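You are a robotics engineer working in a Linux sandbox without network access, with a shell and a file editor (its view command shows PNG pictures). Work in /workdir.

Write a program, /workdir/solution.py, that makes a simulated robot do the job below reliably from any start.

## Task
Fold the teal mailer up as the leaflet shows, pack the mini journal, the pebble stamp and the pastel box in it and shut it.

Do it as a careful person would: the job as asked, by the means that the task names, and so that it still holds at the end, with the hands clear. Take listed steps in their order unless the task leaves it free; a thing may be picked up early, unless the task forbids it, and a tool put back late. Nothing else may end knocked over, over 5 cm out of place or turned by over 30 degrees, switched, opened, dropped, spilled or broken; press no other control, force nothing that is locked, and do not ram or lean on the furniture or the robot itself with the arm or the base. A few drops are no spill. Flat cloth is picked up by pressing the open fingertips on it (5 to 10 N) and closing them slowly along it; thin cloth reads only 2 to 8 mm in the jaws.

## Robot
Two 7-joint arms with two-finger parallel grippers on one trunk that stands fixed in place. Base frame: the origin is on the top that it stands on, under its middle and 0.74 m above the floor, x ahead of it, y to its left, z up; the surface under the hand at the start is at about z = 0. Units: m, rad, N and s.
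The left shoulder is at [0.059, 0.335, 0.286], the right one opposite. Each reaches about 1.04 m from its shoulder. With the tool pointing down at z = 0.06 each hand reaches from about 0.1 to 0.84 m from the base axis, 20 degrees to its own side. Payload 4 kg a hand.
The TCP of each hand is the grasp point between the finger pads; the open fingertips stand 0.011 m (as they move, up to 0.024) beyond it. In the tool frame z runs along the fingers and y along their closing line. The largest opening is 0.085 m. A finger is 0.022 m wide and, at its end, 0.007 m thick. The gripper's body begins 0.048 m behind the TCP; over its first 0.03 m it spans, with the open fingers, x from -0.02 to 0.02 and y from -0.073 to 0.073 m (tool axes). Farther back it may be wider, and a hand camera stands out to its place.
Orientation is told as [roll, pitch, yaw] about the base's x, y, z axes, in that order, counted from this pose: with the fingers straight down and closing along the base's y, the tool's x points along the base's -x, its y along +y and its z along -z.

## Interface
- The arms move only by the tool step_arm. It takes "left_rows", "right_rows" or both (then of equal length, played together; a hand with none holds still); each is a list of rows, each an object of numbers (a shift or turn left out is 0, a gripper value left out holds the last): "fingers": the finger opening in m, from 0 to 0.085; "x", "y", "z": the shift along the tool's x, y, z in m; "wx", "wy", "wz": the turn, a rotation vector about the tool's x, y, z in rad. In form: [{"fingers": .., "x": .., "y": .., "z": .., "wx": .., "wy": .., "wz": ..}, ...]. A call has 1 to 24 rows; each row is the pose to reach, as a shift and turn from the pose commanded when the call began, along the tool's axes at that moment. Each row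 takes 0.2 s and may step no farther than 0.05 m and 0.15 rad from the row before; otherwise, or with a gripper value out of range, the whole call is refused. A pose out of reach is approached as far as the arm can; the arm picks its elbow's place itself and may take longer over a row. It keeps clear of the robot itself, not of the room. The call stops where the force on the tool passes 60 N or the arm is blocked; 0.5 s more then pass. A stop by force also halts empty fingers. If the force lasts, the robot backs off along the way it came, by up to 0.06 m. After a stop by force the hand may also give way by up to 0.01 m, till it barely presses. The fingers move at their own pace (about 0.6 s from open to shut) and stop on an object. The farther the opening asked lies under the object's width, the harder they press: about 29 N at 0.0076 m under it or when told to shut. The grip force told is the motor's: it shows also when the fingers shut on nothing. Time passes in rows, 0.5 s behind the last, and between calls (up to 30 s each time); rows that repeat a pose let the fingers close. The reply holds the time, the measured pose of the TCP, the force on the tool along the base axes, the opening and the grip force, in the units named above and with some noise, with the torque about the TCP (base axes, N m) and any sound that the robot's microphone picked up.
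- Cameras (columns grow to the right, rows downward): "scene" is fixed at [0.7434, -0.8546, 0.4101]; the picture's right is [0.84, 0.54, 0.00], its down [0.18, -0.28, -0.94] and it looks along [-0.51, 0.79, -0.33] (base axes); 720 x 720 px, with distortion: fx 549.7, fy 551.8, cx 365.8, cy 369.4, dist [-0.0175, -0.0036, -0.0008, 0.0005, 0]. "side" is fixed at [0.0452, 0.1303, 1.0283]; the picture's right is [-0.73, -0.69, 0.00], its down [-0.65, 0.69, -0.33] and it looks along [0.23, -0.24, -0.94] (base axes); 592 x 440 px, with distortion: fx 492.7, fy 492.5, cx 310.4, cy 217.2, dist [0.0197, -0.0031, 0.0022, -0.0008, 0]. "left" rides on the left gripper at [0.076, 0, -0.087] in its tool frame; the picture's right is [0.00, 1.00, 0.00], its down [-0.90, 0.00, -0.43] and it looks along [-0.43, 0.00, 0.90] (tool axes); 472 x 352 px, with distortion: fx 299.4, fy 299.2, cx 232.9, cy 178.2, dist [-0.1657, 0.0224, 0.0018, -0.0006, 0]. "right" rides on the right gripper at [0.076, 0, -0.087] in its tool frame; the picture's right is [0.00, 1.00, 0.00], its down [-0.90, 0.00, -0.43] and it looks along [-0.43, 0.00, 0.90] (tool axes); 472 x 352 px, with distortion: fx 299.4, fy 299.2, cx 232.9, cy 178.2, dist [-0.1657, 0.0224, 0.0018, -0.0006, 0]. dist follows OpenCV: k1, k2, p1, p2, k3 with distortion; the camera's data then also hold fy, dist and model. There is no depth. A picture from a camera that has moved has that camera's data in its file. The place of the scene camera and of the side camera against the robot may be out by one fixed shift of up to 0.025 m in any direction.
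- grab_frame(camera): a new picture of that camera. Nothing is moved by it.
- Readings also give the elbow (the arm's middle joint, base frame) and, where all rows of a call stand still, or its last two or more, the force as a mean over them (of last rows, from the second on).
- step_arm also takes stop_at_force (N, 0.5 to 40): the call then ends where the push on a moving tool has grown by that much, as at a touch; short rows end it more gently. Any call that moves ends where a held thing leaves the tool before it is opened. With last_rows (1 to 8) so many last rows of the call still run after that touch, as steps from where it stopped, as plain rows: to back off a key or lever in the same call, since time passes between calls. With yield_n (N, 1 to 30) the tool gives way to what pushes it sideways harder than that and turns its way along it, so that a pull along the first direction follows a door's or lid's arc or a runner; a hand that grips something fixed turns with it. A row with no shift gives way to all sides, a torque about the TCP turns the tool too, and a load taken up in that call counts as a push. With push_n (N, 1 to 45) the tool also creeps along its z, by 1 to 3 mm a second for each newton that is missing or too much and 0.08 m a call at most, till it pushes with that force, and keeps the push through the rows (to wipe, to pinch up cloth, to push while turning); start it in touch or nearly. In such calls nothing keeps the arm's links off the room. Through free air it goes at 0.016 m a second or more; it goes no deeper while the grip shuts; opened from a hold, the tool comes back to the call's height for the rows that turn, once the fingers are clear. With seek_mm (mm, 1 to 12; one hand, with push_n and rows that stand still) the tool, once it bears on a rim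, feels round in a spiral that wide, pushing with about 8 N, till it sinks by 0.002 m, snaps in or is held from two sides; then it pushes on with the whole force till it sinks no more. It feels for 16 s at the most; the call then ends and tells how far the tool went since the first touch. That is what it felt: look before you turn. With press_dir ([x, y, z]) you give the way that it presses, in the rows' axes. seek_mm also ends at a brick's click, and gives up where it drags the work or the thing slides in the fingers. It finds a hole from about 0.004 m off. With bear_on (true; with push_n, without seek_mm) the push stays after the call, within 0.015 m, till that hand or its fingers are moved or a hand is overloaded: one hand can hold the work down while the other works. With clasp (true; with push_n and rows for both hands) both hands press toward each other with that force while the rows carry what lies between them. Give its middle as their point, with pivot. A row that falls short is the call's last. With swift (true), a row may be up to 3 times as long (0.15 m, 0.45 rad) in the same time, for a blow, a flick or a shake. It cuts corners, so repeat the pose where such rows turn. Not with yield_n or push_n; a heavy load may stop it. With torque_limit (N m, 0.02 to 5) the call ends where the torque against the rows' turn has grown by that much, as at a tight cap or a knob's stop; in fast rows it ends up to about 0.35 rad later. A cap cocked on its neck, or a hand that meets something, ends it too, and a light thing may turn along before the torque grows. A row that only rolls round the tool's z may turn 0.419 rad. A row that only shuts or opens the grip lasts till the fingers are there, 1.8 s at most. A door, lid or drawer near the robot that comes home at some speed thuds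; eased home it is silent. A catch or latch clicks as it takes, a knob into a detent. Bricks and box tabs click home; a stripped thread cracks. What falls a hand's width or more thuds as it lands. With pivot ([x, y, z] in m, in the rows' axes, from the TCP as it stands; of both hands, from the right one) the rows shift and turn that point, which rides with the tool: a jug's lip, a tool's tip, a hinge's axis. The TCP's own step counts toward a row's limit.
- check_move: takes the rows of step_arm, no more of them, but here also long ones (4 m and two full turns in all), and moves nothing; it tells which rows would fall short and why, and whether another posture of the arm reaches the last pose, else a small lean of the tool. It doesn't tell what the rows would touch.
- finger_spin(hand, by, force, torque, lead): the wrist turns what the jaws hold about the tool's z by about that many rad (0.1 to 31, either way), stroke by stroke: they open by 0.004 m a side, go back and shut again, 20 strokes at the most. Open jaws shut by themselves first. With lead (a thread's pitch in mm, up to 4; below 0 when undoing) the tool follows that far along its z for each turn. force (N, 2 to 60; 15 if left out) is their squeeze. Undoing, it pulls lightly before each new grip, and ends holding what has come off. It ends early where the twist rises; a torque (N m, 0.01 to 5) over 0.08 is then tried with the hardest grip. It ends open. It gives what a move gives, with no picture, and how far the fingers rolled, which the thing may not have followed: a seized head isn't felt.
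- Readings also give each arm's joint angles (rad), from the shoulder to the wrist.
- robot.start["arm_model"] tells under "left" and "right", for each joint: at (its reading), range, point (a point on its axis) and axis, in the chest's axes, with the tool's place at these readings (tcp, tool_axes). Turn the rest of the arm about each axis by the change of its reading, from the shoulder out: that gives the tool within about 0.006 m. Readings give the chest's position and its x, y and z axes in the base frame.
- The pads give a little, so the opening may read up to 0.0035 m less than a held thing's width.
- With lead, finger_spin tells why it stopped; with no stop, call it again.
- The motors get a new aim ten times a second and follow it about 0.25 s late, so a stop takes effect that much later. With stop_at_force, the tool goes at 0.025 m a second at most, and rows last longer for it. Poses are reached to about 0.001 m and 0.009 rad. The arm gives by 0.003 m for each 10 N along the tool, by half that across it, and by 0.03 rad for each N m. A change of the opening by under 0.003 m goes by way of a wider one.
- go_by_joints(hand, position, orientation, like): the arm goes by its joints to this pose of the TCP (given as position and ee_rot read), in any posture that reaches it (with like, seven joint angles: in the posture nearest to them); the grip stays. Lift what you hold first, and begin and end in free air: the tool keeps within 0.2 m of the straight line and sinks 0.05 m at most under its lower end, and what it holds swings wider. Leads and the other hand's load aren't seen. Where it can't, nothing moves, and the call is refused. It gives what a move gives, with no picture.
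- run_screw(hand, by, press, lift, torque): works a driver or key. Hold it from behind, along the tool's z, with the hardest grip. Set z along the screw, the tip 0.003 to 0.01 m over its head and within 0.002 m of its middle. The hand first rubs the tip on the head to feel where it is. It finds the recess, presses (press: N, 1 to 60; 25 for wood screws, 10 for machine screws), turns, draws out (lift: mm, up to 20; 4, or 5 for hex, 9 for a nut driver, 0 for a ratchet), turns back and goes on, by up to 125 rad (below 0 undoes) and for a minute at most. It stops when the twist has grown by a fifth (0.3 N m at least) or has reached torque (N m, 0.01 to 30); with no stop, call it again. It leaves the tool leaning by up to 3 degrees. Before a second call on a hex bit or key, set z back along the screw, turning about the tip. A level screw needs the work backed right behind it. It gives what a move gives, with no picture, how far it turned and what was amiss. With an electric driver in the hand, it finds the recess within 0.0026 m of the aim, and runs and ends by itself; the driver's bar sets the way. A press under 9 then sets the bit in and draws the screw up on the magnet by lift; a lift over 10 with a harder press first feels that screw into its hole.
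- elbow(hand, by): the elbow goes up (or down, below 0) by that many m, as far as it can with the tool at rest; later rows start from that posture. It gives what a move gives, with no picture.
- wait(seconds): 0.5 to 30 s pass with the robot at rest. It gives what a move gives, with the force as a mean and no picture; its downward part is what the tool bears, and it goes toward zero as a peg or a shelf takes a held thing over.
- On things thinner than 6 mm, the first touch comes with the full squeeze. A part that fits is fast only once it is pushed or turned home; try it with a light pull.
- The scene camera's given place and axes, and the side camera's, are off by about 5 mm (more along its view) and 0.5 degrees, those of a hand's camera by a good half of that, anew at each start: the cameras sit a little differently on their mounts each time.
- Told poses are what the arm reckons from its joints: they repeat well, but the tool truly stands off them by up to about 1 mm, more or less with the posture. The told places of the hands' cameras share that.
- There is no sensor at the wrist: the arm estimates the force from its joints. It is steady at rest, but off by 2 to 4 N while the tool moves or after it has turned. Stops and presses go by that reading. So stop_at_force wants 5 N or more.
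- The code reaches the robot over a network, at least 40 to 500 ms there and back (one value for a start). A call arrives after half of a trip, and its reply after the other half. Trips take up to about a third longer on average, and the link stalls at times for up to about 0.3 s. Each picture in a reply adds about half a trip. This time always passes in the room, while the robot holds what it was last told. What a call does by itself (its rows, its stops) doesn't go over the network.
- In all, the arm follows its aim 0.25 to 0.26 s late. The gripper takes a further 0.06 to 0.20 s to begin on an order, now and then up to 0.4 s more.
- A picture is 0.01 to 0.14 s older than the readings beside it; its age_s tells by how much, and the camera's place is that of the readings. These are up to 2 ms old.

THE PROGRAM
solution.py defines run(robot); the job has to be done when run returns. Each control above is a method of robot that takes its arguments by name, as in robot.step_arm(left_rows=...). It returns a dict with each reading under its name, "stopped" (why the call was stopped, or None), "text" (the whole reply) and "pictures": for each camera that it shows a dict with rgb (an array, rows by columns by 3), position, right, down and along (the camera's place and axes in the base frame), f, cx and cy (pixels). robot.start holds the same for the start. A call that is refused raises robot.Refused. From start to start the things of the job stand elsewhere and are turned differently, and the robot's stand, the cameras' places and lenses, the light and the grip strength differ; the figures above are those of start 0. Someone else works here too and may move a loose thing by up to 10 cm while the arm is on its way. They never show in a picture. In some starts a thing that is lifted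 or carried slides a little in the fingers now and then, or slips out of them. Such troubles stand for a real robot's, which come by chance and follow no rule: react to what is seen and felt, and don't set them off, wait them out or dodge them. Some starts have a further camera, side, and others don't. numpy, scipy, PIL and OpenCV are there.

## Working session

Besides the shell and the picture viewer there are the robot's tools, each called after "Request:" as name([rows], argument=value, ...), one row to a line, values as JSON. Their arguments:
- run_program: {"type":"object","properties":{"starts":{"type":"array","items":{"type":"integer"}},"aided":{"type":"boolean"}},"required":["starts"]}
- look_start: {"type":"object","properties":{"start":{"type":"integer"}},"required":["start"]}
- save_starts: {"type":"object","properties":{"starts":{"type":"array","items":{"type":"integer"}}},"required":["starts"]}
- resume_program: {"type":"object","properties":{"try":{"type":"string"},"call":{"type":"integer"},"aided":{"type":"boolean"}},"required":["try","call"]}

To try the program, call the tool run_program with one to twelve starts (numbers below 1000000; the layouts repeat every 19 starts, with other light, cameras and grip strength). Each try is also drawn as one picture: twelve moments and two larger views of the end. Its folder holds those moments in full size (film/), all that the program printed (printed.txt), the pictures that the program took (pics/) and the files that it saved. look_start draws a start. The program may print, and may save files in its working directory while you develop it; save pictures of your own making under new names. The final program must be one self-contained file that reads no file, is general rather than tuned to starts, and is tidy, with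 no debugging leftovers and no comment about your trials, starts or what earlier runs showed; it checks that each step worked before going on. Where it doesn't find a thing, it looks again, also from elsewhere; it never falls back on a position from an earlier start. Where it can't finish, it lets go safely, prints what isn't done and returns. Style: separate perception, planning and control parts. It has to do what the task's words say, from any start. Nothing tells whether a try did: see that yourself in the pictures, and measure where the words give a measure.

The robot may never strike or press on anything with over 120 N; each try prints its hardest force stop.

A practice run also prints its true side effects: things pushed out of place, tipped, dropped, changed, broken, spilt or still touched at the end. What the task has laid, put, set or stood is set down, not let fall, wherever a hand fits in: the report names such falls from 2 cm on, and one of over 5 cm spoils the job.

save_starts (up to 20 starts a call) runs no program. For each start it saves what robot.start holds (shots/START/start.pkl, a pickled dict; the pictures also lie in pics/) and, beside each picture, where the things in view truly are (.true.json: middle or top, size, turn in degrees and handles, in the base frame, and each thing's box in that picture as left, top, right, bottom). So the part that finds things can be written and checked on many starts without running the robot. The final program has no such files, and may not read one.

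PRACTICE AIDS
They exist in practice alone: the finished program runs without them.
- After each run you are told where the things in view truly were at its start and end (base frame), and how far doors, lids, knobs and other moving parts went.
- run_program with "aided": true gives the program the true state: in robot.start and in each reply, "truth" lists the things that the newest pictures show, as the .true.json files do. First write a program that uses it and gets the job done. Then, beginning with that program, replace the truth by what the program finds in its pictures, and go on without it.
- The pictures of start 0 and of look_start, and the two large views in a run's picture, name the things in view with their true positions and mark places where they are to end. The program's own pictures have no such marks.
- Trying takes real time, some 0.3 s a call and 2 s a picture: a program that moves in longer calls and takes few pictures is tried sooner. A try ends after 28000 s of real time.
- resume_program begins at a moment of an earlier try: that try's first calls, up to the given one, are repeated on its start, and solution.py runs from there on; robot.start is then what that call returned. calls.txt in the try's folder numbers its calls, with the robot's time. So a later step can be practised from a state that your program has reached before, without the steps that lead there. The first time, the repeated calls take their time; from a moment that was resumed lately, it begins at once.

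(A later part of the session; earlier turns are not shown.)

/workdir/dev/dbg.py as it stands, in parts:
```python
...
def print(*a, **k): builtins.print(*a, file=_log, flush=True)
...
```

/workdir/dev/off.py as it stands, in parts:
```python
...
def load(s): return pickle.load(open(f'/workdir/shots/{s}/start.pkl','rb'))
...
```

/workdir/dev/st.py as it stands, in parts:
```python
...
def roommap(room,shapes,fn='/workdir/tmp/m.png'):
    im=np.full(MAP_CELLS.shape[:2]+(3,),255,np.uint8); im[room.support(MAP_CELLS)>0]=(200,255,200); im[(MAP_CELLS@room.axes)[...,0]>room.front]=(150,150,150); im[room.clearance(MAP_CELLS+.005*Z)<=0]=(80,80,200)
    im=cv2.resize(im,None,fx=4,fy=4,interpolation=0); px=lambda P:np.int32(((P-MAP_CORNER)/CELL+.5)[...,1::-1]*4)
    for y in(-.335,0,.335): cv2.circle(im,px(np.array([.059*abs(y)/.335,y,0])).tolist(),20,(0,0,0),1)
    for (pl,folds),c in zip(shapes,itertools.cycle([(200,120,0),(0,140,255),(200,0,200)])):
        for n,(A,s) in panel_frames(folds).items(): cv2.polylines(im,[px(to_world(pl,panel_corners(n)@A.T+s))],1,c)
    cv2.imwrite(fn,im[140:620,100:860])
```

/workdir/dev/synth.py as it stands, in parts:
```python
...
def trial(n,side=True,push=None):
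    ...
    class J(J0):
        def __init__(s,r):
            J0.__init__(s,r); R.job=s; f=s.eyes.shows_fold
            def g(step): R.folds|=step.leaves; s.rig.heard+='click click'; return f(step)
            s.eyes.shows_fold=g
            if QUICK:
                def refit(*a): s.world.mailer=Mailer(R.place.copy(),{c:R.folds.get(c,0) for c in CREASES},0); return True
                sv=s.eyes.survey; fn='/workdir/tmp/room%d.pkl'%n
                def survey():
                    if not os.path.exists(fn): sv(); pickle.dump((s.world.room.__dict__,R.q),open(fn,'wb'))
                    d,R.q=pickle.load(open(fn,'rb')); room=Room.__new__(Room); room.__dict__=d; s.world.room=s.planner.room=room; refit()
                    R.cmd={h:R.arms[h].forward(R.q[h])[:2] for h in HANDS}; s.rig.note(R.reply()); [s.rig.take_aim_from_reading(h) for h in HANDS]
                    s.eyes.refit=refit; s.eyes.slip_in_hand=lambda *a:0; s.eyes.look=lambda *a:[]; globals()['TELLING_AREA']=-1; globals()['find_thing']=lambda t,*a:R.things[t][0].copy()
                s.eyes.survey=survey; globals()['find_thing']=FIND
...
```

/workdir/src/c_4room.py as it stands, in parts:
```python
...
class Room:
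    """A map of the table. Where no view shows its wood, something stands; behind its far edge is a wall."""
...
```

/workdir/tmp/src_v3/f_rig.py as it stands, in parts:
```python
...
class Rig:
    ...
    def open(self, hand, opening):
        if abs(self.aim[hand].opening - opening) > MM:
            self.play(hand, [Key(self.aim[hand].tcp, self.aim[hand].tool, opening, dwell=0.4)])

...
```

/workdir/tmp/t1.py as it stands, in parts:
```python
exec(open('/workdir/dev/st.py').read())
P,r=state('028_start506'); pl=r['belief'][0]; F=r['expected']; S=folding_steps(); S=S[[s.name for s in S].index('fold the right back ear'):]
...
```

```bash
cd /workdir && cat src/d_strokes.py
```

```text
# ======================================================================
# Planning: the strokes, in the mailer frame
# ======================================================================

HOLD_FORCE = 36.0
CREASE_FORCE = 38.0
CREASE_DWELL = 9.0
SLOW = 8.0


@dataclass
class Key:
    """A pose on a stroke.

    `pace` is the length of the rows that lead to it. With `feel` a touch on the way there ends the stroke.
    With `push` the hand goes toward it only till it presses with that force.
    """
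    tcp: np.ndarray
    tool: np.ndarray
    opening: float = 0.0
    pace: float = 0.02
    dwell: float = 0.0
    feel: bool = False
    push: float = 0.0
    mark: str = None

    def placed(self, place):
        origin, axes = frame_of(place)
        return replace(self, tcp=origin + axes @ self.tcp, tool=axes @ self.tool)


@dataclass
class Step:
    """One fold: ways to hold the card down, ways to make the stroke, and the angles it leaves.

    The first of these angles may fall short by `shortfall`; `mishap` gives the angles of a fold gone wrong,
    and `sound` is heard when it succeeds. With `in_line` the stroke pushes hard along X and would turn
    the card unless it is held in line with that push.
    """
    name: str
    holds: list
    strokes: list
    leaves: dict
    shortfall: float = 22.0
    workers: tuple = HANDS
    in_line: bool = False
    mishap: dict = None
    sound: str = ""


def key(point, tool, opening=0.0, contact=(0, 0), pace=20.0, **more):
    """The pose that puts a place on the fingertips (`contact`, along the tool's x and y) at a point."""
    tcp = np.asarray(point, float) - tool @ [*contact, fingertip_lead(opening)]
    return Key(tcp * MM, tool, opening * MM, pace * MM, **more)


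def variants(stroke, *fixed, **choices):
    return [stroke(*fixed, **dict(zip(choices, values))) for values in itertools.product(*choices.values())]


def way_out(keys, stop):
    """Keys that lead out of a stroke from where it stopped: backward, unless its work lies behind it."""
    offsets = np.array([np.append(k.tcp - stop.tcp, k.opening - stop.opening) for k in keys])
    passed = np.argmin(norm(offsets[:-1]) + norm(offsets[1:]) - norm(np.diff(offsets, axis=0))) + 1
    way = keys[passed + 1:] if any(k.dwell >= 1 for k in keys[:passed]) else keys[:passed][::-1]
    return [Key(k.tcp, k.tool, k.opening, SLOW * MM) for k in way if not k.push]


def lower_side(axis):
    return -np.sign(round(axis[2], 3))


def hold(spot, toward, tilt, height=CARD, depth=28.0):
    """Press the shut fingers on the card. They lean only along their stiff direction."""
    tool = lean(heading(toward), tilt) @ upright(heading(toward))
    contact = (FINGER_HALF_WIDTH * lower_side(tool[:, 0]), 0)
    point = np.append(spot, height)
    return [key(point - 90 * tool[:, 2], tool, 0, contact), key(point + 6 * Z, tool, 0, contact),
            key(point - 7 * Z, tool, 0, contact, 5), key(point - depth * Z, tool, 0, contact, push=HOLD_FORCE)]


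def side_wall_holds():
    return [hold((15, 112 * s), 90 * s, 25, WALL - 3, 17) for s in SIDES]


def pinch(point, tool):
    """Come down over an upright panel and shut the fingers on it."""
    point = np.asarray(point, float)
    return [key(point - 70 * tool[:, 2], tool, 60), key(point, tool, 60), key(point, tool, 0, dwell=0.8)]


def take_handle(crease, outward, splay, along, sway, flip):
    """Pinch a raised panel on a crease across X. The jaws draw it upright from `splay` mm farther out."""
    def at(out, z, opening, **more):
        return key([crease + out * outward, along, z], lean(Y, sway) @ upright(Y * flip), opening, **more)

    return [at(13, 95, 80), at(13, 30, 80), at(2 + splay, 30, 25, pace=5), at(0, 30, 0, pace=4, dwell=0.8)]


def drop_handle(keys):
    return [replace(keys[-2], dwell=0.6), keys[1], keys[0]]


def square_front_wall(sway, flip):
    """Pinch the front wall upright, since folding its ears has pushed it outward."""
    keys = take_handle(HALF_DEPTH, 1, 0, 0, sway, flip)
    return keys + [replace(keys[-1], dwell=3)] + drop_handle(keys)


def square_back_wall(side, tilt):
    """Pull the back wall upright by one of its ears."""
    keys = pinch([-22, (EAR_CREASE + CARD / 2) * side, 25], lean(X, tilt) @ upright(X))
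    pivot, turn = np.array([-HALF_DEPTH, 0, CARD / 2]) * MM, lean(X, 13)
    pulled = Key(pivot + turn @ (keys[-1].tcp - pivot), turn @ keys[-1].tool, pace=3 * MM, dwell=3)
    return keys + [pulled, replace(pulled, opening=keys[0].opening, dwell=0.6), keys[0]]


def handles(folds):
    """Ways to take hold of the mailer in order to slide it."""
    for name, crease, outward in (("front wall", HALF_DEPTH, 1), ("tuck flap", -HALF_DEPTH - WALL - LID, -1)):
        if folds.get(name, 0) > 35:
            splay = 20 if folds[name] < 70 else 0
            return variants(take_handle, crease, outward, splay, along=(40, -40), sway=(0, -20, 20), flip=(1, -1))
    return []


def pinch_side_wall(side, tilt):
    return pinch([22, (SIDE_CREASE - WALL_TOP / 2) * side, 38], lean(X, tilt) @ upright(X))


class Edge:
    """Poses of the side of the shut fingers against a panel whose crease lies `crease` mm out."""

    def __init__(self, outward, crease, along, sway, flip):
        self.outward, self.crease, self.along, self.sway, self.flip = outward, crease, along, sway, flip

    def at(self, out, z, tilt=0.0, **more):
        across = np.cross(Z, self.outward)
        tool = lean(self.outward, tilt) @ lean(across, self.sway) @ upright(self.outward * self.flip)
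        contact = (-FINGER_HALF_WIDTH * self.flip, FINGER_THICKNESS * lower_side(tool[:, 1]))
        return key(self.outward * (self.crease + out) + across * self.along + Z * z, tool, 0, contact, **more)

    def bend(self, radius, angle, tilt=0.0, **more):
        out, z = polar(radius, angle) + polar(CARD / 2, angle - 90)
        return self.at(out, CARD / 2 + z, tilt, **more)

    def prise(self, length, bite=13.0):
        """Push against the edge of a flat panel and lift it by friction."""
        keys = [self.at(length + 7, 40), self.at(length + 7, 4), self.at(length + 6, -1.5, pace=SLOW),
                self.at(length - bite, -3.2, pace=SLOW, mark="in")]
        for angle in np.linspace(0, 55, 9)[1:]:
            out, z = polar(length - bite, angle) + polar(CARD, angle - 90)
            keys.append(self.at(out, CARD / 2 + z))
        keys[-1].mark = "lift"
        return keys

    def overbend(self, depth, tilt):
        """Bend a raised wall nearly flat, pressing down to a height of `depth`, and let the crease set."""
        return ([self.bend(52, angle, tilt) for angle in (85, 100, 115, 128, 140)]
                + [self.at(-44, 20, tilt, pace=SLOW), self.at(-45, depth, tilt, push=CREASE_FORCE, dwell=CREASE_DWELL)]
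                + [self.bend(53, angle, tilt) for angle in (145, 125, 100)])


def prise_flap(outward, crease, length, along, sway, flip):
    """Lift a flat panel and bend it enough to stay half up."""
    edge = Edge(outward, crease, along, sway, flip)
    return (edge.prise(length) + [edge.bend(length - 11, angle) for angle in (68, 85, 100)]
            + [edge.bend(length - 11, 110, dwell=1), edge.at(10, length - 4), edge.at(length, length),
               edge.at(length, 85)])


def crease_front_wall(along, sway, tilt, flip):
    edge = Edge(X, HALF_DEPTH, along, sway, flip)
    way_in = [edge.at(65, 90, tilt), edge.at(62, 30, tilt), edge.at(22, 42, tilt)]
    return way_in + edge.overbend(12, tilt) + [edge.at(25, 52, tilt), edge.at(50, 90, tilt)]


def raise_back_wall(along, sway, flip):
    """Pinch the tuck flap and pull the lid and the back wall up by it."""
    def at(out, z, opening=0, tilt=0, **more):
        tool = lean(X, tilt) @ lean(Y, sway) @ upright(Y * flip)
        return key([-HALF_DEPTH - out, along, z], tool, opening, **more)

    def arc(angle, opening=0, tilt=0, stretch=0, up=28.5, **more):
        out, z = polar(WALL + LID + stretch, angle) + polar(up, 90 + tilt)
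        return at(out, z + CARD / 2, opening, tilt, **more)

    return ([at(186, 75, 80), at(186, 30, 80), at(175, 30, 25, pace=5), arc(0, dwell=0.6, mark="pinch")]
            + [arc(angle, stretch=min(5, angle / 10)) for angle in np.arange(12.5, 100, 12.5)]
            + [arc(100, stretch=5, dwell=5, mark="up"), arc(85, stretch=2), arc(70), arc(55, tilt=10),
               arc(40, tilt=25, mark="re"), arc(45, 60, dwell=0.5), arc(45, 60, up=80)])


def crease_back_wall(along, sway, tilt):
    """Push the lid upright from behind and overbend the back wall; the holding hand bends the lid back.

    The fingertips follow the arc of the tuck flap, whose edge would catch on the hand if it slid along it.
    """
    edge = Edge(-X, HALF_DEPTH, along, sway, 1)
    arc = [(190, 112, 0), (150, 138, 0), (115, 163, 5), (65, 183, 12), (12, 190, tilt), (10, 150, tilt)]
    retreat = [(23, 40, tilt), (63, 20, tilt), (155, 20, 0), (165, 100, 0)]
    return [edge.at(*pose) for pose in arc] + edge.overbend(2, tilt) + [edge.at(*pose) for pose in retreat]


def fold_ear(end, side):
    """Sweep an ear inwards from far out, since overbending its wall has splayed it.

    At a back ear the hand also has to lean clear of the lid's wing.
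    """
    wide, sway = (25, 0) if end > 0 else (42, 7)

    def at(x, y, z, tilt, sway=0, **more):
        return key([x * end, y * side, z], lean(X, sway) @ lean(Y * side, tilt) @ upright(X), **more)

    def bend(angle, radius=38, tilt=25, sway=sway, **more):
        normal = polar(1, angle)
        standoff = CARD / 2 + np.abs(normal) @ [FINGER_HALF_WIDTH, FINGER_THICKNESS + 1]
        x, y = [HALF_DEPTH + CARD / 2, EAR_CREASE] + polar(radius, angle + 90) + standoff * normal
        return at(x, y, 13, tilt, sway, **more)

    return [at(122, 195, 75, wide), at(122, 130, 13, wide), at(92, 134, 13, wide), bend(0, 44, wide, 0, mark="b"),
            bend(30, 44, wide, 0), bend(60, 38, (wide + 25) / 2), bend(90), bend(120), bend(138),
            bend(156, dwell=CREASE_DWELL, mark="over"), bend(120), at(24, 110, 13, 25, sway), at(24, 135, 13, 25, sway),
            at(20, 160, 70, 25)]


def prise_inner_wall(side, along, sway):
    edge = Edge(Y * side, SIDE_CREASE + WALL + WALL_TOP / 2, -along * side, sway, 1)
    return (edge.prise(INNER_WALL + WALL_TOP / 2, bite=11) + [edge.bend(52, 68, 5), edge.bend(52, 88, 15)]
            + [edge.bend(52, 106, 25, dwell=4, mark="over"), edge.at(13, 58, 20), edge.at(60, 56, 10), edge.at(60, 85, 10)])


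def raise_outer_wall(side, sway):
    """Pinch the inner wall and pull the outer wall up by it."""
    tool = lean(X, sway) @ upright(X)

    def at(y, z, opening, **more):
        return key([0, y * side, z], tool, opening, **more)

    def arc(angle, opening=0, **more):
        out, z = polar(WALL, angle) + polar(WALL_TOP, (angle + 90) / 2)
        return at(SIDE_CREASE + out, z + 29.5, opening, **more)

    return ([at(184, 80, 80), at(184, 26, 80), at(168, 34, 25, pace=5), arc(0, dwell=0.6, mark="pinch")]
            + [arc(angle) for angle in range(15, 90, 15)]
            + [arc(93, dwell=4, mark="up"), arc(75), arc(60), arc(60, 50), at(135, 135, 50)])


def iron_wall_top(side):
    """Lay the inner wall over the ears and press the narrow wall top flat, which would otherwise not bend."""
    edge = Edge(Y * side, SIDE_CREASE, 0, 0, 1)
    return [edge.at(95, 125), edge.at(85, 72), edge.at(45, 80), edge.at(10, 90), edge.at(-14, 88),
            edge.at(-17, 70, pace=SLOW), edge.at(-27, 58, pace=4), edge.at(-28, 42, push=34, dwell=CREASE_DWELL), edge.at(-20, 75, pace=SLOW),
            edge.at(10, 95), edge.at(70, 110)]


def roll_inner_wall(side, sway):
    """One finger rolls the inner wall over the ears; then the jaws squeeze the double wall till its tabs click."""
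    def at(y, z, tilt, opening, finger, **more):
        tool = lean(Y * side, tilt) @ lean(X, sway) @ upright(X)
        return key([0, y * side, z], tool, opening, (0, finger * np.sign(tool[1, 1] * side) * opening / 2), **more)

    return [at(195, 90, 30, 50, 1), at(150, 38, 35, 55, 1), at(118, 48, 32, 55, 1), at(98, 52, 28, 50, 1),
            at(98, 50, 12, 44, 1), at(99, 46, 0, 37, 1), at(99, 12, 0, 31, 1, pace=SLOW, dwell=0.4, mark="j"),
            at(99, 14, 0, 20, 1), at(95, 18, 0, 3, 0, pace=1, dwell=1, mark="shut"), at(95, 10, 0, 7, 0, pace=2, dwell=0.6, mark="k"),
            at(95, 6, 0, 10, 0, pace=2, dwell=1, mark="l"), at(95, 6, 0, 14, 0, dwell=0.6, mark="m"),
            at(95, 10, 0, 40, 0, dwell=0.6), at(95, 80, 0, 40, 0), at(93, 80, 0, 0, 0, dwell=0.6, mark="free"), at(93, 70, 0, 0, 0),
            at(93, 44, 0, 0, 0, push=30, dwell=4), at(93, 70, 0, 0, 0, pace=SLOW), at(100, 110, 0, 0, 0)]


def fold_wing(side, flip):
    """Push the wing forward until the lid stands, then slide the jaws over the lid and the wing."""
    tool = lean(Y * side, 45) @ upright(Y * side * flip)

    def at(back, front, y, z, **more):
        return key([(back + front) / 2, y * side, z], tool, front - back, **more)

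    return [at(-140, -140, 195, 125), at(-135, -135, 120, 86), at(-90, -90, 120, 104), at(-52, -52, 118, 116),
            at(-48, -38, 108, 122, mark="c"), at(-90, -38, 102, 124, mark="d"), at(-90, -36, 74, 124, mark="e"), at(-66, -34, 70, 124),
            at(-60, -33, 56, 124, mark="g"), at(-59, -39, 55, 124, dwell=CREASE_DWELL, mark="over"), at(-66, -22, 66, 124),
            at(-78, -20, 90, 126), at(-78, -20, 140, 160)]


def on_tuck(lid, tuck, along, off=0.0):
    """X and Z of a point `along` the tuck flap and `off` its outside, at the given lid and flap angles."""
    hinge = np.array([-HALF_DEPTH - CARD / 2, WALL + CARD / 2])
    return hinge + polar(LID, 90 - lid) + polar(along, 90 - lid - tuck) + polar(off, 180 - lid - tuck)


def fold_tuck(along, sway, flip):
    """Pinch the tuck flap and fold it forward, which also leans the lid back out of the way."""
    def at(x, z, tilt, opening, **more):
        return key([x, along, z], lean(X, tilt) @ lean(Y, sway) @ upright(Y * flip), opening, **more)

    return ([at(-68, 250, 0, 80), at(-68, 205, 0, 80), at(*on_tuck(-5, 5, 30), 0, 0, pace=5, dwell=0.6, mark="pinch")]
            + [at(*on_tuck(-70 * t, 105 * t, 30), 35 * t, 0) for t in (0.25, 0.5, 0.75)]
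            + [at(*on_tuck(-70, 105, 30), 35, 0, dwell=5, mark="over"), at(*on_tuck(-55, 80, 30), 25, 0),
               at(*on_tuck(-38, 58, 30), 20, 0, mark="bent"), at(*on_tuck(-38, 58, 30), 20, 50, dwell=0.4), at(*on_tuck(-38, 58, 80), 20, 50)])


def shut_lid(along, sway, flip):
    """One finger curls the tuck flap in behind the front wall; the other presses the lid home."""
    def at(x, z, tilt, opening, finger, **more):
        tool = lean(X, tilt) @ lean(Y, sway) @ upright(Y * flip)
        return key([x, along, z], tool, opening, (0, finger * np.sign(tool[0, 1]) * opening / 2), **more)

    curl = ((-35, 58, 0, 0), (-15, 58, 0, 0), (0, 60, 0, 20), (20, 64, 0, 55), (40, 74, 5, 68), (52, 88, 12, 68), (57, 100, 16, 65), (61, 109, 18, 60),
            (66, 109, 20, 58), (71, 107, 20, 58))
    return ([at(-185, 230, 0, 0, 0), at(-175, 160, 0, 0, 0)]
            + [at(*on_tuck(lid, tuck, 36, CARD / 2), tilt, opening, 1, mark=f"L{lid}" if lid > 30 or lid == -15 else None) for lid, tuck, tilt, opening in curl]
            + [at(-3, 76, 10, 70, -1, mark="down"), at(10, 69, 0, 70, -1), at(25, 61, 0, 60, -1, dwell=CREASE_DWELL, mark="press"),
               at(25, 130, 0, 60, -1)])


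def folding_steps():
    both, sways = (1, -1), (0, -15, 15)

    def holds(spots, towards, tilts):
        return variants(hold, tilt=tilts, toward=towards, spot=spots)

    def between_walls(y, towards):
        return [hold([0, y] - polar(11 + 0.9 * tilt, toward), toward, tilt) for toward in towards for tilt in (12, 25)]

    beside = [hold((-25, 150 * s), toward * s, tilt) for s in SIDES for toward in (60, 90) for tilt in (10, 25)]
    steps = [
        Step("prise the front wall", holds([(-28, -55), (-28, 55), (-28, 0)], (90, 270, 135, 225, 180), (15, 30)),
             variants(prise_flap, X, HALF_DEPTH, WALL, along=(35, -35, 70, -70), sway=sways, flip=both),
             {"front wall": 52}, in_line=True),
        Step("prise the tuck flap", holds([(-140, -45), (-140, 45), (-140, 0)], (-90, 90, -45, 45, 0), (15, 30)),
             variants(prise_flap, -X, HALF_DEPTH + WALL + LID, TUCK, along=(30, -30, 48, -48), sway=sways, flip=both),
             {"tuck flap": 52}, in_line=True),
        Step("raise the back wall", holds([(20, -60), (20, 60)], (-90, -45, 0, 45, 90), (18,)),
             variants(raise_back_wall, along=(30, -30), sway=sways, flip=both), {"back wall": 46, "tuck flap": 21}, 15),
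        Step("crease the back wall", holds([(24, -55), (24, 55)], (0,), (22,)),
             variants(crease_back_wall, along=(45, -45), sway=sways, tilt=(20,)),
             {"back wall": 90, "lid": -34, "tuck flap": 17, "left back ear": -44, "right back ear": -44}, 7,
             mishap={"back wall": 24, "lid": 74, "tuck flap": -15, "left back ear": 0, "right back ear": 0}),
        Step("crease the front wall", beside,
             variants(crease_front_wall, along=(35, -35), sway=sways, tilt=(0, 15), flip=both),
             {"front wall": 91, "left front ear": -27, "right front ear": -27}, 7),
    ]
    floor = {s: between_walls(-55 * s, (-90 * s, -45 * s, 0)) for s in SIDES}
    for s, side in SIDES.items():
        for e, end in ((1, "front"), (-1, "back")):
            steps.append(Step(f"fold the {side} {end} ear", floor[s], [fold_ear(e, s)], {f"{side} {end} ear": 88}))
    steps.append(Step("square the back wall", None, variants(square_back_wall, side=SIDES, tilt=(0, 15)),
                      {"back wall": 88}, 8))
    for s, side in reversed(SIDES.items()):
        steps += [
            Step(f"prise the {side} inner wall", holds([(10, 128 * s)], towards=(-90 * s,), tilts=(14,)),
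                 variants(prise_inner_wall, s, along=(0,), sway=sways), {f"{side} inner wall": 55}),
            Step(f"raise the {side} outer wall", floor[s], variants(raise_outer_wall, s, sway=(0, 12)),
                 {f"{side} outer wall": 50, f"{side} inner wall": 28}),
            Step(f"iron the {side} wall top", floor[s], [iron_wall_top(s)], {f"{side} wall top": 50}),
            Step(f"roll the {side} inner wall", floor[s], variants(roll_inner_wall, s, sway=(0, 12)),
                 {f"{side} outer wall": 90, f"{side} wall top": 90, f"{side} inner wall": 90},
                 mishap={f"{side} outer wall": 50, f"{side} wall top": 48, f"{side} inner wall": 65}, sound="click"),
        ]
    steps.append(Step("square the front wall", None, variants(square_front_wall, sway=sways, flip=both),
                      {"front wall": 90}, 10))
    for s, side in SIDES.items():
        steps.append(Step(f"fold the {side} lid wing", holds([(-5, -14 * s)], towards=(0,), tilts=(0,)),
                          variants(fold_wing, s, flip=(1,)), {f"{side} lid wing": 92, "lid": -13}))
    steps.append(Step("fold the tuck flap", variants(pinch_side_wall, side=SIDES, tilt=(15,)),
                      variants(fold_tuck, along=(40, -40), sway=sways, flip=both), {"tuck flap": 57, "lid": -35}))
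    return steps


def shutting_step():
    return Step("shut the lid", side_wall_holds(), variants(shut_lid, along=(0,), sway=(0, -15, 15), flip=(1, -1)),
                {"lid": 90, "tuck flap": 90})


GRIP_DEPTH = 10.0
PACKING_X = -4.0
ENTRY_X = 25.0
PACKING_HALF_LENGTH = 76.5
SET_DOWN_Y = 21.0
CARRY_HEIGHTS = (30.0, 82.0)


def on_thing(thing, tilt, foot, slack, spot=(0, 0), **more):
    """The jaws round a thing whose foot is at a height, `slack` wider than the thing, the camera towards X."""
    return key([*spot, foot + thing.height - GRIP_DEPTH], lean(X, tilt) @ upright(X), thing.width + slack, **more)


def gripping(thing, tilt, foot, spot=(0, 0), **more):
    return replace(on_thing(thing, tilt, foot, 0, spot, **more), opening=(thing.width - 13) * MM)


def pick_up(thing, tilt, level):
    return [on_thing(thing, tilt, 90, WIDE_OPEN - thing.width), on_thing(thing, tilt, 70, 26),
            on_thing(thing, tilt, level + 2, 26, pace=5, feel=True), gripping(thing, tilt, level, dwell=1.0)]


def put_in(thing, tilt, spot):
    """Bring a thing in from the front, clear of the lid's wings, and lower it till it touches."""
    high = CARRY_HEIGHTS[1]
    return [gripping(thing, tilt, high, (ENTRY_X, spot[1])), gripping(thing, tilt, high - 6, spot, pace=SLOW),
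            gripping(thing, tilt, 16, spot, pace=5, feel=True), gripping(thing, tilt, CARD - 6, spot, pace=2, feel=True)]


def packing_step(thing, y, hand, tilt):
    return Step(f"pack the {thing.name}", None, [put_in(thing, tilt, (PACKING_X, y))], {}, workers=(hand,))


def footprint(thing, place):
    """The lowest and the highest X and Y (mm) of a thing at a place in the mailer frame."""
    corners = to_world(place, thing.corners())[:, :2] / MM
    return np.array([corners.min(0), corners.max(0)])


def set_down_y(packed, side):
    """Where to lower a thing: into the widest gap between those packed, but near the middle, where the hand fits."""
    spans = sorted(tuple(footprint(thing, place)[:, 1]) for thing, place in packed.items())
    gaps = np.r_[-PACKING_HALF_LENGTH, np.ravel(spans), PACKING_HALF_LENGTH].reshape(-1, 2)
    return np.clip(gaps[np.diff(gaps).argmax()].mean() + side * SET_DOWN_Y, -SET_DOWN_Y, SET_DOWN_Y)


def push_aside(thing, place, side, tilt):
    """Push a thing along the mailer's floor to its side, stopping short of where the lid's wing comes down."""
    def at(y, z, **more):
        return key([np.clip(place[0] / MM, -15, 15), y * side, z], lean(X, tilt) @ upright(X), **more)

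    behind = min(footprint(thing, place)[:, 1] * side) - FINGER_THICKNESS - 5
    crosswise = abs(np.cos(place[2])) > 0.7
    end = PACKING_HALF_LENGTH - (thing.length if crosswise else thing.width) - FINGER_THICKNESS
    return [at(0, 130), at(behind, 50), at(behind, 15, pace=3, feel=True), at(end, 15, pace=5, dwell=0.4),
            at(end - 6, 17, pace=SLOW), at(10, 50), at(0, 130)]


def pushing_step(thing, place, side, held):
    strokes = variants(push_aside, thing, place, side, tilt=(0, 13, 26))
    return Step(f"push the {thing.name} aside", side_wall_holds() if held else None, strokes, {})


def lies_inside(place):
    return np.all(np.abs(place[:2]) < np.array([HALF_DEPTH, SIDE_CREASE]) * MM)


def lies_aside(thing, place, side):
    return side * place[1] / MM > PACKING_HALF_LENGTH - thing.width / 2 - 6
```

```bash
cd /workdir && cat src/a_head.py src/b_models.py
```

```text
"""Fold the teal mailer, pack the three things in it and shut it.

One hand holds the card down while the other makes a fold. Creases are bent past
their final angle and held there, because the card springs back. When the arms
cannot make a fold where the mailer lies, the mailer is slid to a better place.

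Mailer frame: origin under the middle of its floor, X towards the front wall,
Z up. The card and the strokes on it are given in mm and degrees, all else in m
and rad.
"""
import contextlib
import itertools
import re
from dataclasses import dataclass, field, replace

import cv2
import numpy as np
from scipy import ndimage, sparse
from scipy.sparse.csgraph import dijkstra
from scipy.spatial import cKDTree
from scipy.spatial.transform import Rotation

HANDS = ("left", "right")
MM = 0.001
X, Y, Z = np.eye(3)


class Setback(Exception):
    """A step did not work; it may be tried again."""


class GiveUp(Exception):
    """The job cannot be finished."""


# ======================================================================
# Geometry
# ======================================================================

def other(hand):
    return HANDS[hand == "left"]


def norm(v):
    return np.sqrt(dot(v, v))


def dot(a, b):
    return np.einsum("...i,...i->...", a, b)


def unit(v):
    return v / np.maximum(norm(v), 1e-9)[..., None]


def wrap(angle):
    return (angle + np.pi) % (2 * np.pi) - np.pi


def polar(radius, degrees):
    return radius * np.array([np.cos(np.radians(degrees)), np.sin(np.radians(degrees))])


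def rotation(vector):
    return Rotation.from_rotvec(vector).as_matrix()


def turn_between(a, b):
    """Rotation vector, in the axes of a, that turns a into b."""
    return Rotation.from_matrix(a.T @ b).as_rotvec()


def angle_about(a, b, axis):
    return np.arctan2(dot(np.cross(a, b), axis), dot(a, b))


def upright(camera_side):
    """Tool axes with the fingers straight down and the camera on the given side."""
    return np.column_stack([camera_side, np.cross(-Z, camera_side), -Z])


def lean(toward, degrees):
    """Rotation that tips the top of an upright tool toward a level direction."""
    return rotation(np.cross(Z, toward) * np.radians(degrees))


def heading(degrees):
    return np.append(polar(1.0, degrees), 0.0)


def frame_of(place):
    """Origin and axes of places (x, y, yaw) on the table."""
    place = np.asarray(place, float)
    return place * [1, 1, 0], rotation(place * [0, 0, 1])


def to_world(place, points):
    origin, axes = frame_of(place)
    return points @ np.swapaxes(axes, -1, -2) + origin[..., None, :]


def along_outline(polygon, spacing):
    """Points at about the given spacing round a polygon, and the direction of their edges."""
    points, directions = [], []
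    for a, b in zip(polygon, np.roll(polygon, -1, axis=0)):
        count = max(1, round(norm(b - a) / spacing))
        points += [a + (b - a) * (i + 0.5) / count for i in range(count)]
        directions += [unit(b - a)] * count
    return np.array(points), np.array(directions)


# ======================================================================
# Models of the mailer and of the robot
# ======================================================================

CARD = 3.0
HALF_DEPTH = 56.5
WALL = 63.0
EAR_CREASE = 95.0
SIDE_CREASE = 98.2
WALL_TOP = 6.9
INNER_WALL = 60.4
LID = 110.0
WING_CREASE = 87.2
TUCK = 56.0
SIDES = {1: "right", -1: "left"}


@dataclass
class Panel:
    """A piece of the flat blank; its crease runs through `crease`, across `outward`."""
    parent: str
    crease: np.ndarray
    outward: np.ndarray
    outline: list


def blank_panels():
    def rectangle(x0, x1, y0, y1):
        return [(x0, y0), (x1, y0), (x1, y1), (x0, y1)]

    rim = HALF_DEPTH + WALL
    fold = rim + LID
    top = SIDE_CREASE + WALL
    inner = top + WALL_TOP
    ear = [(4, 0), (4, 49), (8, 53), (46.2, 53), (60.5, 27.5), (62, 0)]
    wing = [(2, 0), (7, 15), (15, 27), (25, 36), (50, 53), (83, 53), (102, 0)]
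    tuck = [(0, 81), (34, 81), (45, 78), (53, 70), (TUCK, 59)]
    tuck += [(u, -v) for u, v in reversed(tuck)]
    panels = {
        "floor": Panel(None, None, None, rectangle(-HALF_DEPTH, HALF_DEPTH, -SIDE_CREASE, SIDE_CREASE)),
        "front wall": Panel("floor", X * HALF_DEPTH, X, rectangle(HALF_DEPTH, rim, -EAR_CREASE, EAR_CREASE)),
        "back wall": Panel("floor", -X * HALF_DEPTH, -X, rectangle(-HALF_DEPTH, -rim, -EAR_CREASE, EAR_CREASE)),
        "lid": Panel("back wall", -X * rim, -X, rectangle(-rim, -fold, -WING_CREASE, WING_CREASE)),
        "tuck flap": Panel("lid", -X * fold, -X, [(-fold - u, v) for u, v in tuck]),
    }
    for s, side in SIDES.items():
        for e, end in ((1, "front"), (-1, "back")):
            outline = [(e * (HALF_DEPTH + u), s * (EAR_CREASE + v)) for u, v in ear]
            panels[f"{side} {end} ear"] = Panel(f"{end} wall", s * Y * EAR_CREASE, s * Y, outline)
        edge = s * (inner + INNER_WALL)
        panels[f"{side} outer wall"] = Panel(
            "floor", s * Y * SIDE_CREASE, s * Y, rectangle(-57.7, 57.7, s * SIDE_CREASE, s * top))
        panels[f"{side} wall top"] = Panel(
            f"{side} outer wall", s * Y * top, s * Y, rectangle(-53.5, 53.5, s * top, s * inner))
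        panels[f"{side} inner wall"] = Panel(
            f"{side} wall top", s * Y * inner, s * Y,
            [(-53.5, s * inner), (53.5, s * inner), (50.5, edge), (-50.5, edge)])
        panels[f"{side} lid wing"] = Panel(
            "lid", s * Y * WING_CREASE, s * Y, [(-rim - u, s * (WING_CREASE + v)) for u, v in wing])
    return panels


PANELS = blank_panels()
CREASES = [name for name in PANELS if name != "floor"]


def panel_frames(folds):
    """For each panel, the rotation and shift (m) from the flat blank to the folded mailer."""
    frames = {"floor": (np.eye(3), np.zeros(3))}
    for name in CREASES:
        panel = PANELS[name]
        axes, shift = frames[panel.parent]
        pivot = (panel.crease + Z * CARD / 2) * MM
        bend = cv2.Rodrigues(np.cross(panel.outward, Z) * np.radians(folds.get(name, 0.0)))[0]
        frames[name] = (axes @ bend, shift + axes @ (pivot - bend @ pivot))
    return frames


def panel_corners(name):
    """Corners (m) of a panel's middle layer in the flat blank, anticlockwise from above."""
    corners = np.array([(x, y, CARD / 2) for x, y in PANELS[name].outline]) * MM
    return corners if np.cross(corners[1] - corners[0], corners[2] - corners[1])[2] > 0 else corners[::-1]


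def card_points(folds):
    """Points (m, mailer frame) spread over all panels."""
    cloud = []
    for name, (axes, shift) in panel_frames(folds).items():
        rim, _ = along_outline(panel_corners(name), 0.02)
        cloud.append(np.vstack([rim, (rim[::2] + rim.mean(0)) / 2]) @ axes.T + shift)
    return np.vstack(cloud)


FINGER_HALF_WIDTH = 11.0
FINGER_THICKNESS = 7.0
WIDE_OPEN = 85.0
TOOL_AT_REST = np.diag([-1.0, 1.0, -1.0])
HAND_BALLS = np.array([
    (0, 0, 0.008, 0.016), (0, 0, -0.02, 0.024), (0, 0.043, -0.058, 0.024), (0, -0.043, -0.058, 0.024),
    (0.078, 0, -0.1, 0.026), (0.055, 0.025, -0.16, 0.025), (0.055, -0.025, -0.16, 0.025),
    (-0.005, 0, -0.105, 0.047), (0, 0, -0.17, 0.044), (0, 0, -0.24, 0.048)])
FINGER_BALLS = [(0.003, 0.012, 0.019), (0.008, -0.01, 0.021), (0.015, -0.035, 0.025)]
ARM_RADII = np.r_[HAND_BALLS[:, 3], [0.055, 0.048, 0.048, 0.065], [0.055] * 3]
STAND = [((0, 0, 0), (0, 0, 0.05), 0.048), ((-0.07, 0, 0.085), (0.04, 0, 0.085), 0.04),
         ((0, 0, 0.08), (-0.2, 0, 0.9), 0.03)]
BASE_RADIUS = 0.05


def fingertip_lead(opening):
    """How far (mm) the fingertips stand beyond the TCP at an opening (mm)."""
    return np.sqrt(57.5 ** 2 - (opening / 2 - 5.7) ** 2) - 33.0


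class Arm:
    """Kinematics of one arm."""

    def __init__(self, model, chest):
        self.reference = np.array(model["at"])
        self.low, self.high = np.array(model["range"]).T
        self.points = np.array(model["point"]) + chest
        self.axes = unit(np.array(model["axis"]))
        self.tcp = np.array(model["tcp"]) + chest
        self.tool = Rotation.from_matrix(np.array(model["tool_axes"]).T).as_matrix()
        tcp, _, points, axes = self.forward(np.zeros(7))
        self.signs = np.sign(axes[:, 1] + axes[:, 2])
        self.shoulder = np.append(points[0, :2], points[1, 2])
        self.upper, self.fore, self.hand = np.diff(np.append(points[[1, 3, 5], 2], tcp[2]))

    def forward(self, joints):
        """TCP, tool axes, and a point on and the direction of each joint's axis, for arrays of postures."""
        shift = np.zeros(joints.shape[:-1] + (3,))
        axes, points, directions = rotation(shift), [], []
        for point, axis, angle in zip(self.points, self.axes, (joints - self.reference).T):
            turn = rotation(np.multiply.outer(angle, axis))
            points.append(axes @ point + shift)
            directions.append(axes @ axis)
            axes = axes @ turn
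            shift = points[-1] - axes @ point
        return axes @ self.tcp + shift, axes @ self.tool, np.array(points), np.array(directions)

    def track(self, joints, tcp, tool):
        """The joint angles nearest to the given ones that reach a pose; None if there are none."""
        joints = np.array(joints, float)
        for _ in range(15):
            at, axes, points, directions = self.forward(joints)
            error = np.r_[tcp - at, axes @ turn_between(axes, tool)]
            if norm(error) < 2e-4:
                return joints if np.all((joints > self.low) & (joints < self.high)) else None
            jacobian = np.vstack([np.cross(directions, at - points).T, directions.T])
            change = jacobian.T @ np.linalg.solve(jacobian @ jacobian.T + 1e-5 * np.eye(6), error)
            joints += change * min(1.0, 0.3 / np.abs(change).max())
        return None

    def postures(self, tcp, tool, swivel):
        """Closed-form postures for arrays of poses, the elbow swung out of the vertical by `swivel`.

        Gives the joint angles, the balls that wrap the arm and the room (m) left to the arm's limits.
        """
        wrist = tcp - self.hand * tool[..., 2]
        span = norm(wrist - self.shoulder)
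        ahead = (wrist - self.shoulder) / span[..., None]
        up = unit(Z - ahead * ahead[..., 2:])
        bulge = np.cos(swivel)[..., None] * up + np.sin(swivel)[..., None] * np.cross(ahead, up)
        length = np.clip(span, 0.2, self.upper + self.fore - 1e-3)[..., None]
        foot = (self.upper ** 2 - self.fore ** 2 + length ** 2) / (2 * length)
        elbow = self.shoulder + foot * ahead + np.sqrt(self.upper ** 2 - foot ** 2) * bulge
        upper, fore = (elbow - self.shoulder) / self.upper, unit(wrist - elbow)
        elbow_axis = np.cross(bulge, ahead)
        shoulder_axis = unit(np.cross(Z, upper))
        wrist_axis = unit(np.cross(fore, tool[..., 2]))
        joints = self.signs * np.stack([
            angle_about(Y, shoulder_axis, Z), angle_about(Z, upper, shoulder_axis),
            angle_about(shoulder_axis, elbow_axis, upper), angle_about(upper, fore, elbow_axis),
            angle_about(elbow_axis, wrist_axis, fore), angle_about(fore, tool[..., 2], wrist_axis),
            angle_about(wrist_axis, -tool[..., 1], tool[..., 2])], axis=-1)
        slack = np.minimum(self.high - joints, joints - self.low)
        slack[..., 3] = np.abs(joints[..., 5]) - 0.1
        room = np.minimum(0.15 * (slack.min(-1) - 0.08), np.minimum(span - 0.25, 0.728 - span))
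        return joints, self.wrap_in_balls(tcp, tool, wrist, elbow), room

    def balls(self, joints):
        tcp, tool, points, _ = self.forward(joints)
        return self.wrap_in_balls(tcp, tool, points[5], points[3])

    def outward_shape(self, joints, opening):
        """Balls (x, y, z, radius) that cover all that a camera sees of the arm and the stand."""
        tcp, tool = self.forward(joints)[:2]
        shape = [np.c_[self.balls(joints), ARM_RADII + 0.008][2:]]
        for side, (out, z, radius) in itertools.product((1, -1), FINGER_BALLS):
            shape.append(np.append(tcp + tool @ [0, side * (opening / 2 + out), z], radius))
        for start, end, radius in STAND + [(self.shoulder * [1, 1, 0], self.shoulder, BASE_RADIUS + 0.01)]:
            shape += [np.append(at, radius + 0.012) for at in np.linspace(start, end, 16)]
        return np.vstack(shape)

    def wrap_in_balls(self, tcp, tool, wrist, elbow):
        balls = np.empty(elbow.shape[:-1] + (len(ARM_RADII), 3), np.float32)
        balls[..., :len(HAND_BALLS), :] = tcp[..., None, :] + HAND_BALLS[:, :3] @ np.swapaxes(tool, -1, -2)
        links = [wrist + (elbow - wrist) * t for t in (0, 0.3, 0.62, 1)]
        links += [elbow + (self.shoulder - elbow) * t for t in (0.25, 0.5, 0.75)]
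        for i, point in enumerate(links, len(HAND_BALLS)):
            balls[..., i, :] = point
        return balls


def gap_between_arms(one, another):
    """Least gap between each of the ball sets (..., a, balls, 3) and each of (..., b, balls, 3)."""
    count = len(ARM_RADII)
    p = one.reshape(one.shape[:-3] + (-1, 3))
    q = another.reshape(another.shape[:-3] + (-1, 3))
    squares = dot(p, p)[..., None] + dot(q, q)[..., None, :] - 2 * p @ np.swapaxes(q, -1, -2)
    distances = np.sqrt(np.abs(squares)).reshape(one.shape[:-2] + (count, -1, count))
    near_tool = 0.012 * (np.arange(count) < len(HAND_BALLS) - 1)
    radii = (ARM_RADII - near_tool).astype(np.float32)
    return ((distances - radii[:, None, None]).min(-3) - radii).min(-1)
```

```bash
cd /workdir && cat > tmp/f1.py <<'E'
exec(open('/workdir/dev/st.py').read())
import glob
F=pickle.load(open('/workdir/shots/1/start.pkl','rb'))
for fn in sorted(glob.glob('/workdir/tmp/fail/*.pkl')):
    n,last,place,folds,tag,things=pickle.load(open(fn,'rb'))
    print(fn,tag,place.round(3),folds)
    room=Room.__new__(Room); room.__dict__=pickle.load(open('/workdir/tmp/room%d.pkl'%n,'rb'))[0]
    roommap(room,[(place,folds)],'/workdir/tmp/m_%s.png'%fn[-10:-4].replace('/',''))
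E
python3 tmp/f1.py; ls tmp/m_*; cat dev/off.py | head -60
```

```text
/workdir/tmp/fail/1_3230.pkl crease the back wall [ 0.048 -0.113 -5.922] {'front wall': 52, 'tuck flap': 21, 'back wall': 46}
/workdir/tmp/fail/1_9616.pkl fold the right front ear [-0.013 -0.243 -5.52 ] {'front wall': 91, 'tuck flap': 17, 'back wall': 90, 'lid': -34, 'left back ear': -44, 'right back ear': -44, 'left front ear': -27, 'right front ear': -27}
/workdir/tmp/fail/7_9381.pkl prise the left inner wall [ 0.275 -0.33  -2.763] {'front wall': 91, 'tuck flap': 17, 'back wall': 88, 'lid': -34, 'left back ear': 88, 'right back ear': 88, 'left front ear': 88, 'right front ear': 88}
tmp/m_1_3230.png
tmp/m_1_9616.png
tmp/m_7_9381.png
"""offline helpers"""
import pickle,glob,time,sys
for f in sorted(glob.glob('/workdir/src/[a-z]_*.py')): exec(compile(open(f).read(),f,'exec'))
np.set_printoptions(suppress=True,precision=3,linewidth=200)
LAY=[(.308,-.208,-23),(.144,-.129,-7),(.239,-.412,-137),(.339,.327,2),(.208,-.259,-125),(.287,-.229,-1),(.212,-.277,-117),(.256,-.434,-117),(.388,-.19,25),(.238,.247,19),(.246,-.412,-146),(.381,.294,-26),(.383,.375,-29),(.272,-.194,-27),(.456,.138,-41),(.383,.242,-28),(.269,-.389,-121),(.345,-.194,-5),(.254,-.146,29)]
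LAY=[np.array([x,y,np.radians(t)]) for x,y,t in LAY]
def load(s): return pickle.load(open(f'/workdir/shots/{s}/start.pkl','rb'))
S0=load(0); ARMS={h:Arm(S0['arm_model'][h],np.array(S0['chest position'])) for h in HANDS}
class FakeRoom:
    def __init__(s,place): s.o,s.R=frame_of(place)
    def clearance(s,b):
        q=(b-s.o)@s.R; d=np.maximum(np.abs(q-[-.49,0,0])-[.08,.23,.26],0)
        return np.minimum(norm(d),q[...,0]+.6).astype(np.float32)
exec(open('/workdir/dev/fake.py').read())
import json
def truth(n):
    T={}
    for f in glob.glob(f'/workdir/shots/{n}/pics/*.true.json'):
        j=json.load(open(f)); T.update({x['name']:x for x in (j['things'] if isinstance(j,dict) else j)})
    return T
class TrueRoom:
    def __init__(s,n):
        T=truth(n); s.o,s.R=frame_of(LAY[n]); st=T['pebble stamp']
        s.board=np.array([*st['centre'][:2],np.radians(st['yaw']+5)]); s.board[:2]=to_world(s.board,np.array([[0,.01,0]]))[0,:2]
        s.leaf=np.array([*T['leaflet']['centre'][:2],np.radians(T['leaflet']['yaw'])]) if 'leaflet' in T else np.r_[to_world(LAY[n],np.array([[-.48,0,0]]))[0,:2],LAY[n][2]+np.pi/2]
    def clearance(s,b):
        def box(pl,h): o,R=frame_of(pl); return norm(np.maximum(np.abs((b-o)@R)-h,0))
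        return np.min([box(s.board,[.05,.15,.025]),box(s.leaf,[.21,.09,.1]),box(s.leaf,[.21,.03,.265]),((b-s.o)@s.R)[...,0]+.62],0).astype(np.float32)
    def bears(s,p): q=(p-s.o)@s.R; return (q[...,0]<.15)&(q[...,0]>-.6)&(q[...,1]<.6)
def start_views(n,cams=('scene','side','left','right')):
    st=load(n); arms={h:Arm(st['arm_model'][h],np.array(st['chest position'])) for h in HANDS}
    shape=np.vstack([arms[h].outward_shape(np.array(st[h+'_joint angles']),st[h+'_gripper_width']) for h in HANDS])
    mounts={c:np.zeros(6) for c in cams}
    return [View(c,st['pictures'][c],mounts[c],shape) for c in cams],mounts
def overlay(v,m,size=440,crop=True):
    im=v.rgb.copy(); im[v.card==0]=im[v.card==0]*.6+[100,0,100]; im=np.uint8(np.clip(im,0,255)); rims=card_rims(m.place,m.folds); px=v.project(rims[0])
    H,W=im.shape[:2]; lo=np.clip(px.min(0)-20,0,[W-50,H-50]); hi=np.clip(px.max(0)+20,50,[W,H])
    if not crop or v.camera in HANDS: lo=np.zeros(2); hi=np.array([W,H])
    k=size/(hi-lo).max(); im=cv2.warpAffine(im,np.c_[np.eye(2)*k,-lo*k],(size,size*3//4 if v.camera in HANDS and 0 else size),flags=cv2.INTER_CUBIC)
    seen,off,_=outline_misfit(v,rims,.004)
    for i,p in enumerate((px-lo)*k):
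        if np.abs(p).max()<2000: cv2.circle(im,tuple(int(x) for x in p*4),4 if i in seen else 1,(255,0,0) if i in seen else (255,255,255),-1,cv2.LINE_AA,2)
    return im[...,::-1]
def sheet(ims,cols,out='/workdir/tmp/m.png'):
    ims=list(ims); ims+=[ims[0]*0]*(-len(ims)%cols); cv2.imwrite(out,np.vstack([np.hstack(ims[i:i+cols]) for i in range(0,len(ims),cols)]))
def true_place(T):
    A=[];B=[]
    for k,q in {'front wall':.0565,'back wall':-.0565,'right outer wall':.0982j,'left outer wall':-.0982j}.items():
        x=T.get('teal mailer '+k)
        if x: A.append(q); B.append(complex(*x['pivot'][:2]))
    if len(A)<2: return min(LAY,key=lambda p:norm(p[:2]-T["teal mailer"]["centre"][:2]))
    A=np.array(A);B=np.array(B); th=np.angle(((B-B.mean())*(A-A.mean()).conj()).sum()); c=B.mean()-A.mean()*np.exp(1j*th); return np.array([c.real,c.imag,th])
def perr(a,b): d=a-b; return np.r_[(frame_of(b)[1].T@(d*[1,1,0]))[:2]*1000,np.degrees(wrap(d[2]))].round(1)
def tplace(x): return np.array([*x['centre'][:2],np.radians(x['yaw'])])
def terr(a,b): e=perr(a,b); e[2]=(e[2]+90)%180-90; return e
def room_picture(R,V,T):
    im=np.nan_to_num(np.nanmedian([v.colours_at(MAP_CELLS,np.nan) for v in V],0)); c=MAP_CELLS@R.axes
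    im[R.heights>0]=im[R.heights>0]*.5+[120,0,0]; b=R.bears(MAP_CELLS); im[b^ndimage.binary_erosion(b)]=[0,255,0]; im[np.abs(c[...,0]-R.wall)<.006]=[0,0,255]
    if R.board is not None: b=R.over_board(MAP_CELLS); im[b^ndimage.binary_erosion(b)]=[255,255,255]
    if 'leaflet' in T: b=within(tplace(T['leaflet']),MAP_CELLS,Thing('',420,193,1,())); im[b^ndimage.binary_erosion(b)]=[255,255,0]
```

```bash
cd /workdir && python3 -c "
import cv2,numpy as np
cv2.imwrite('tmp/m.png',np.hstack([cv2.imread('tmp/m_1_9616.png'),cv2.imread('tmp/m_7_9381.png')]))"
```

```text
(no output)
```

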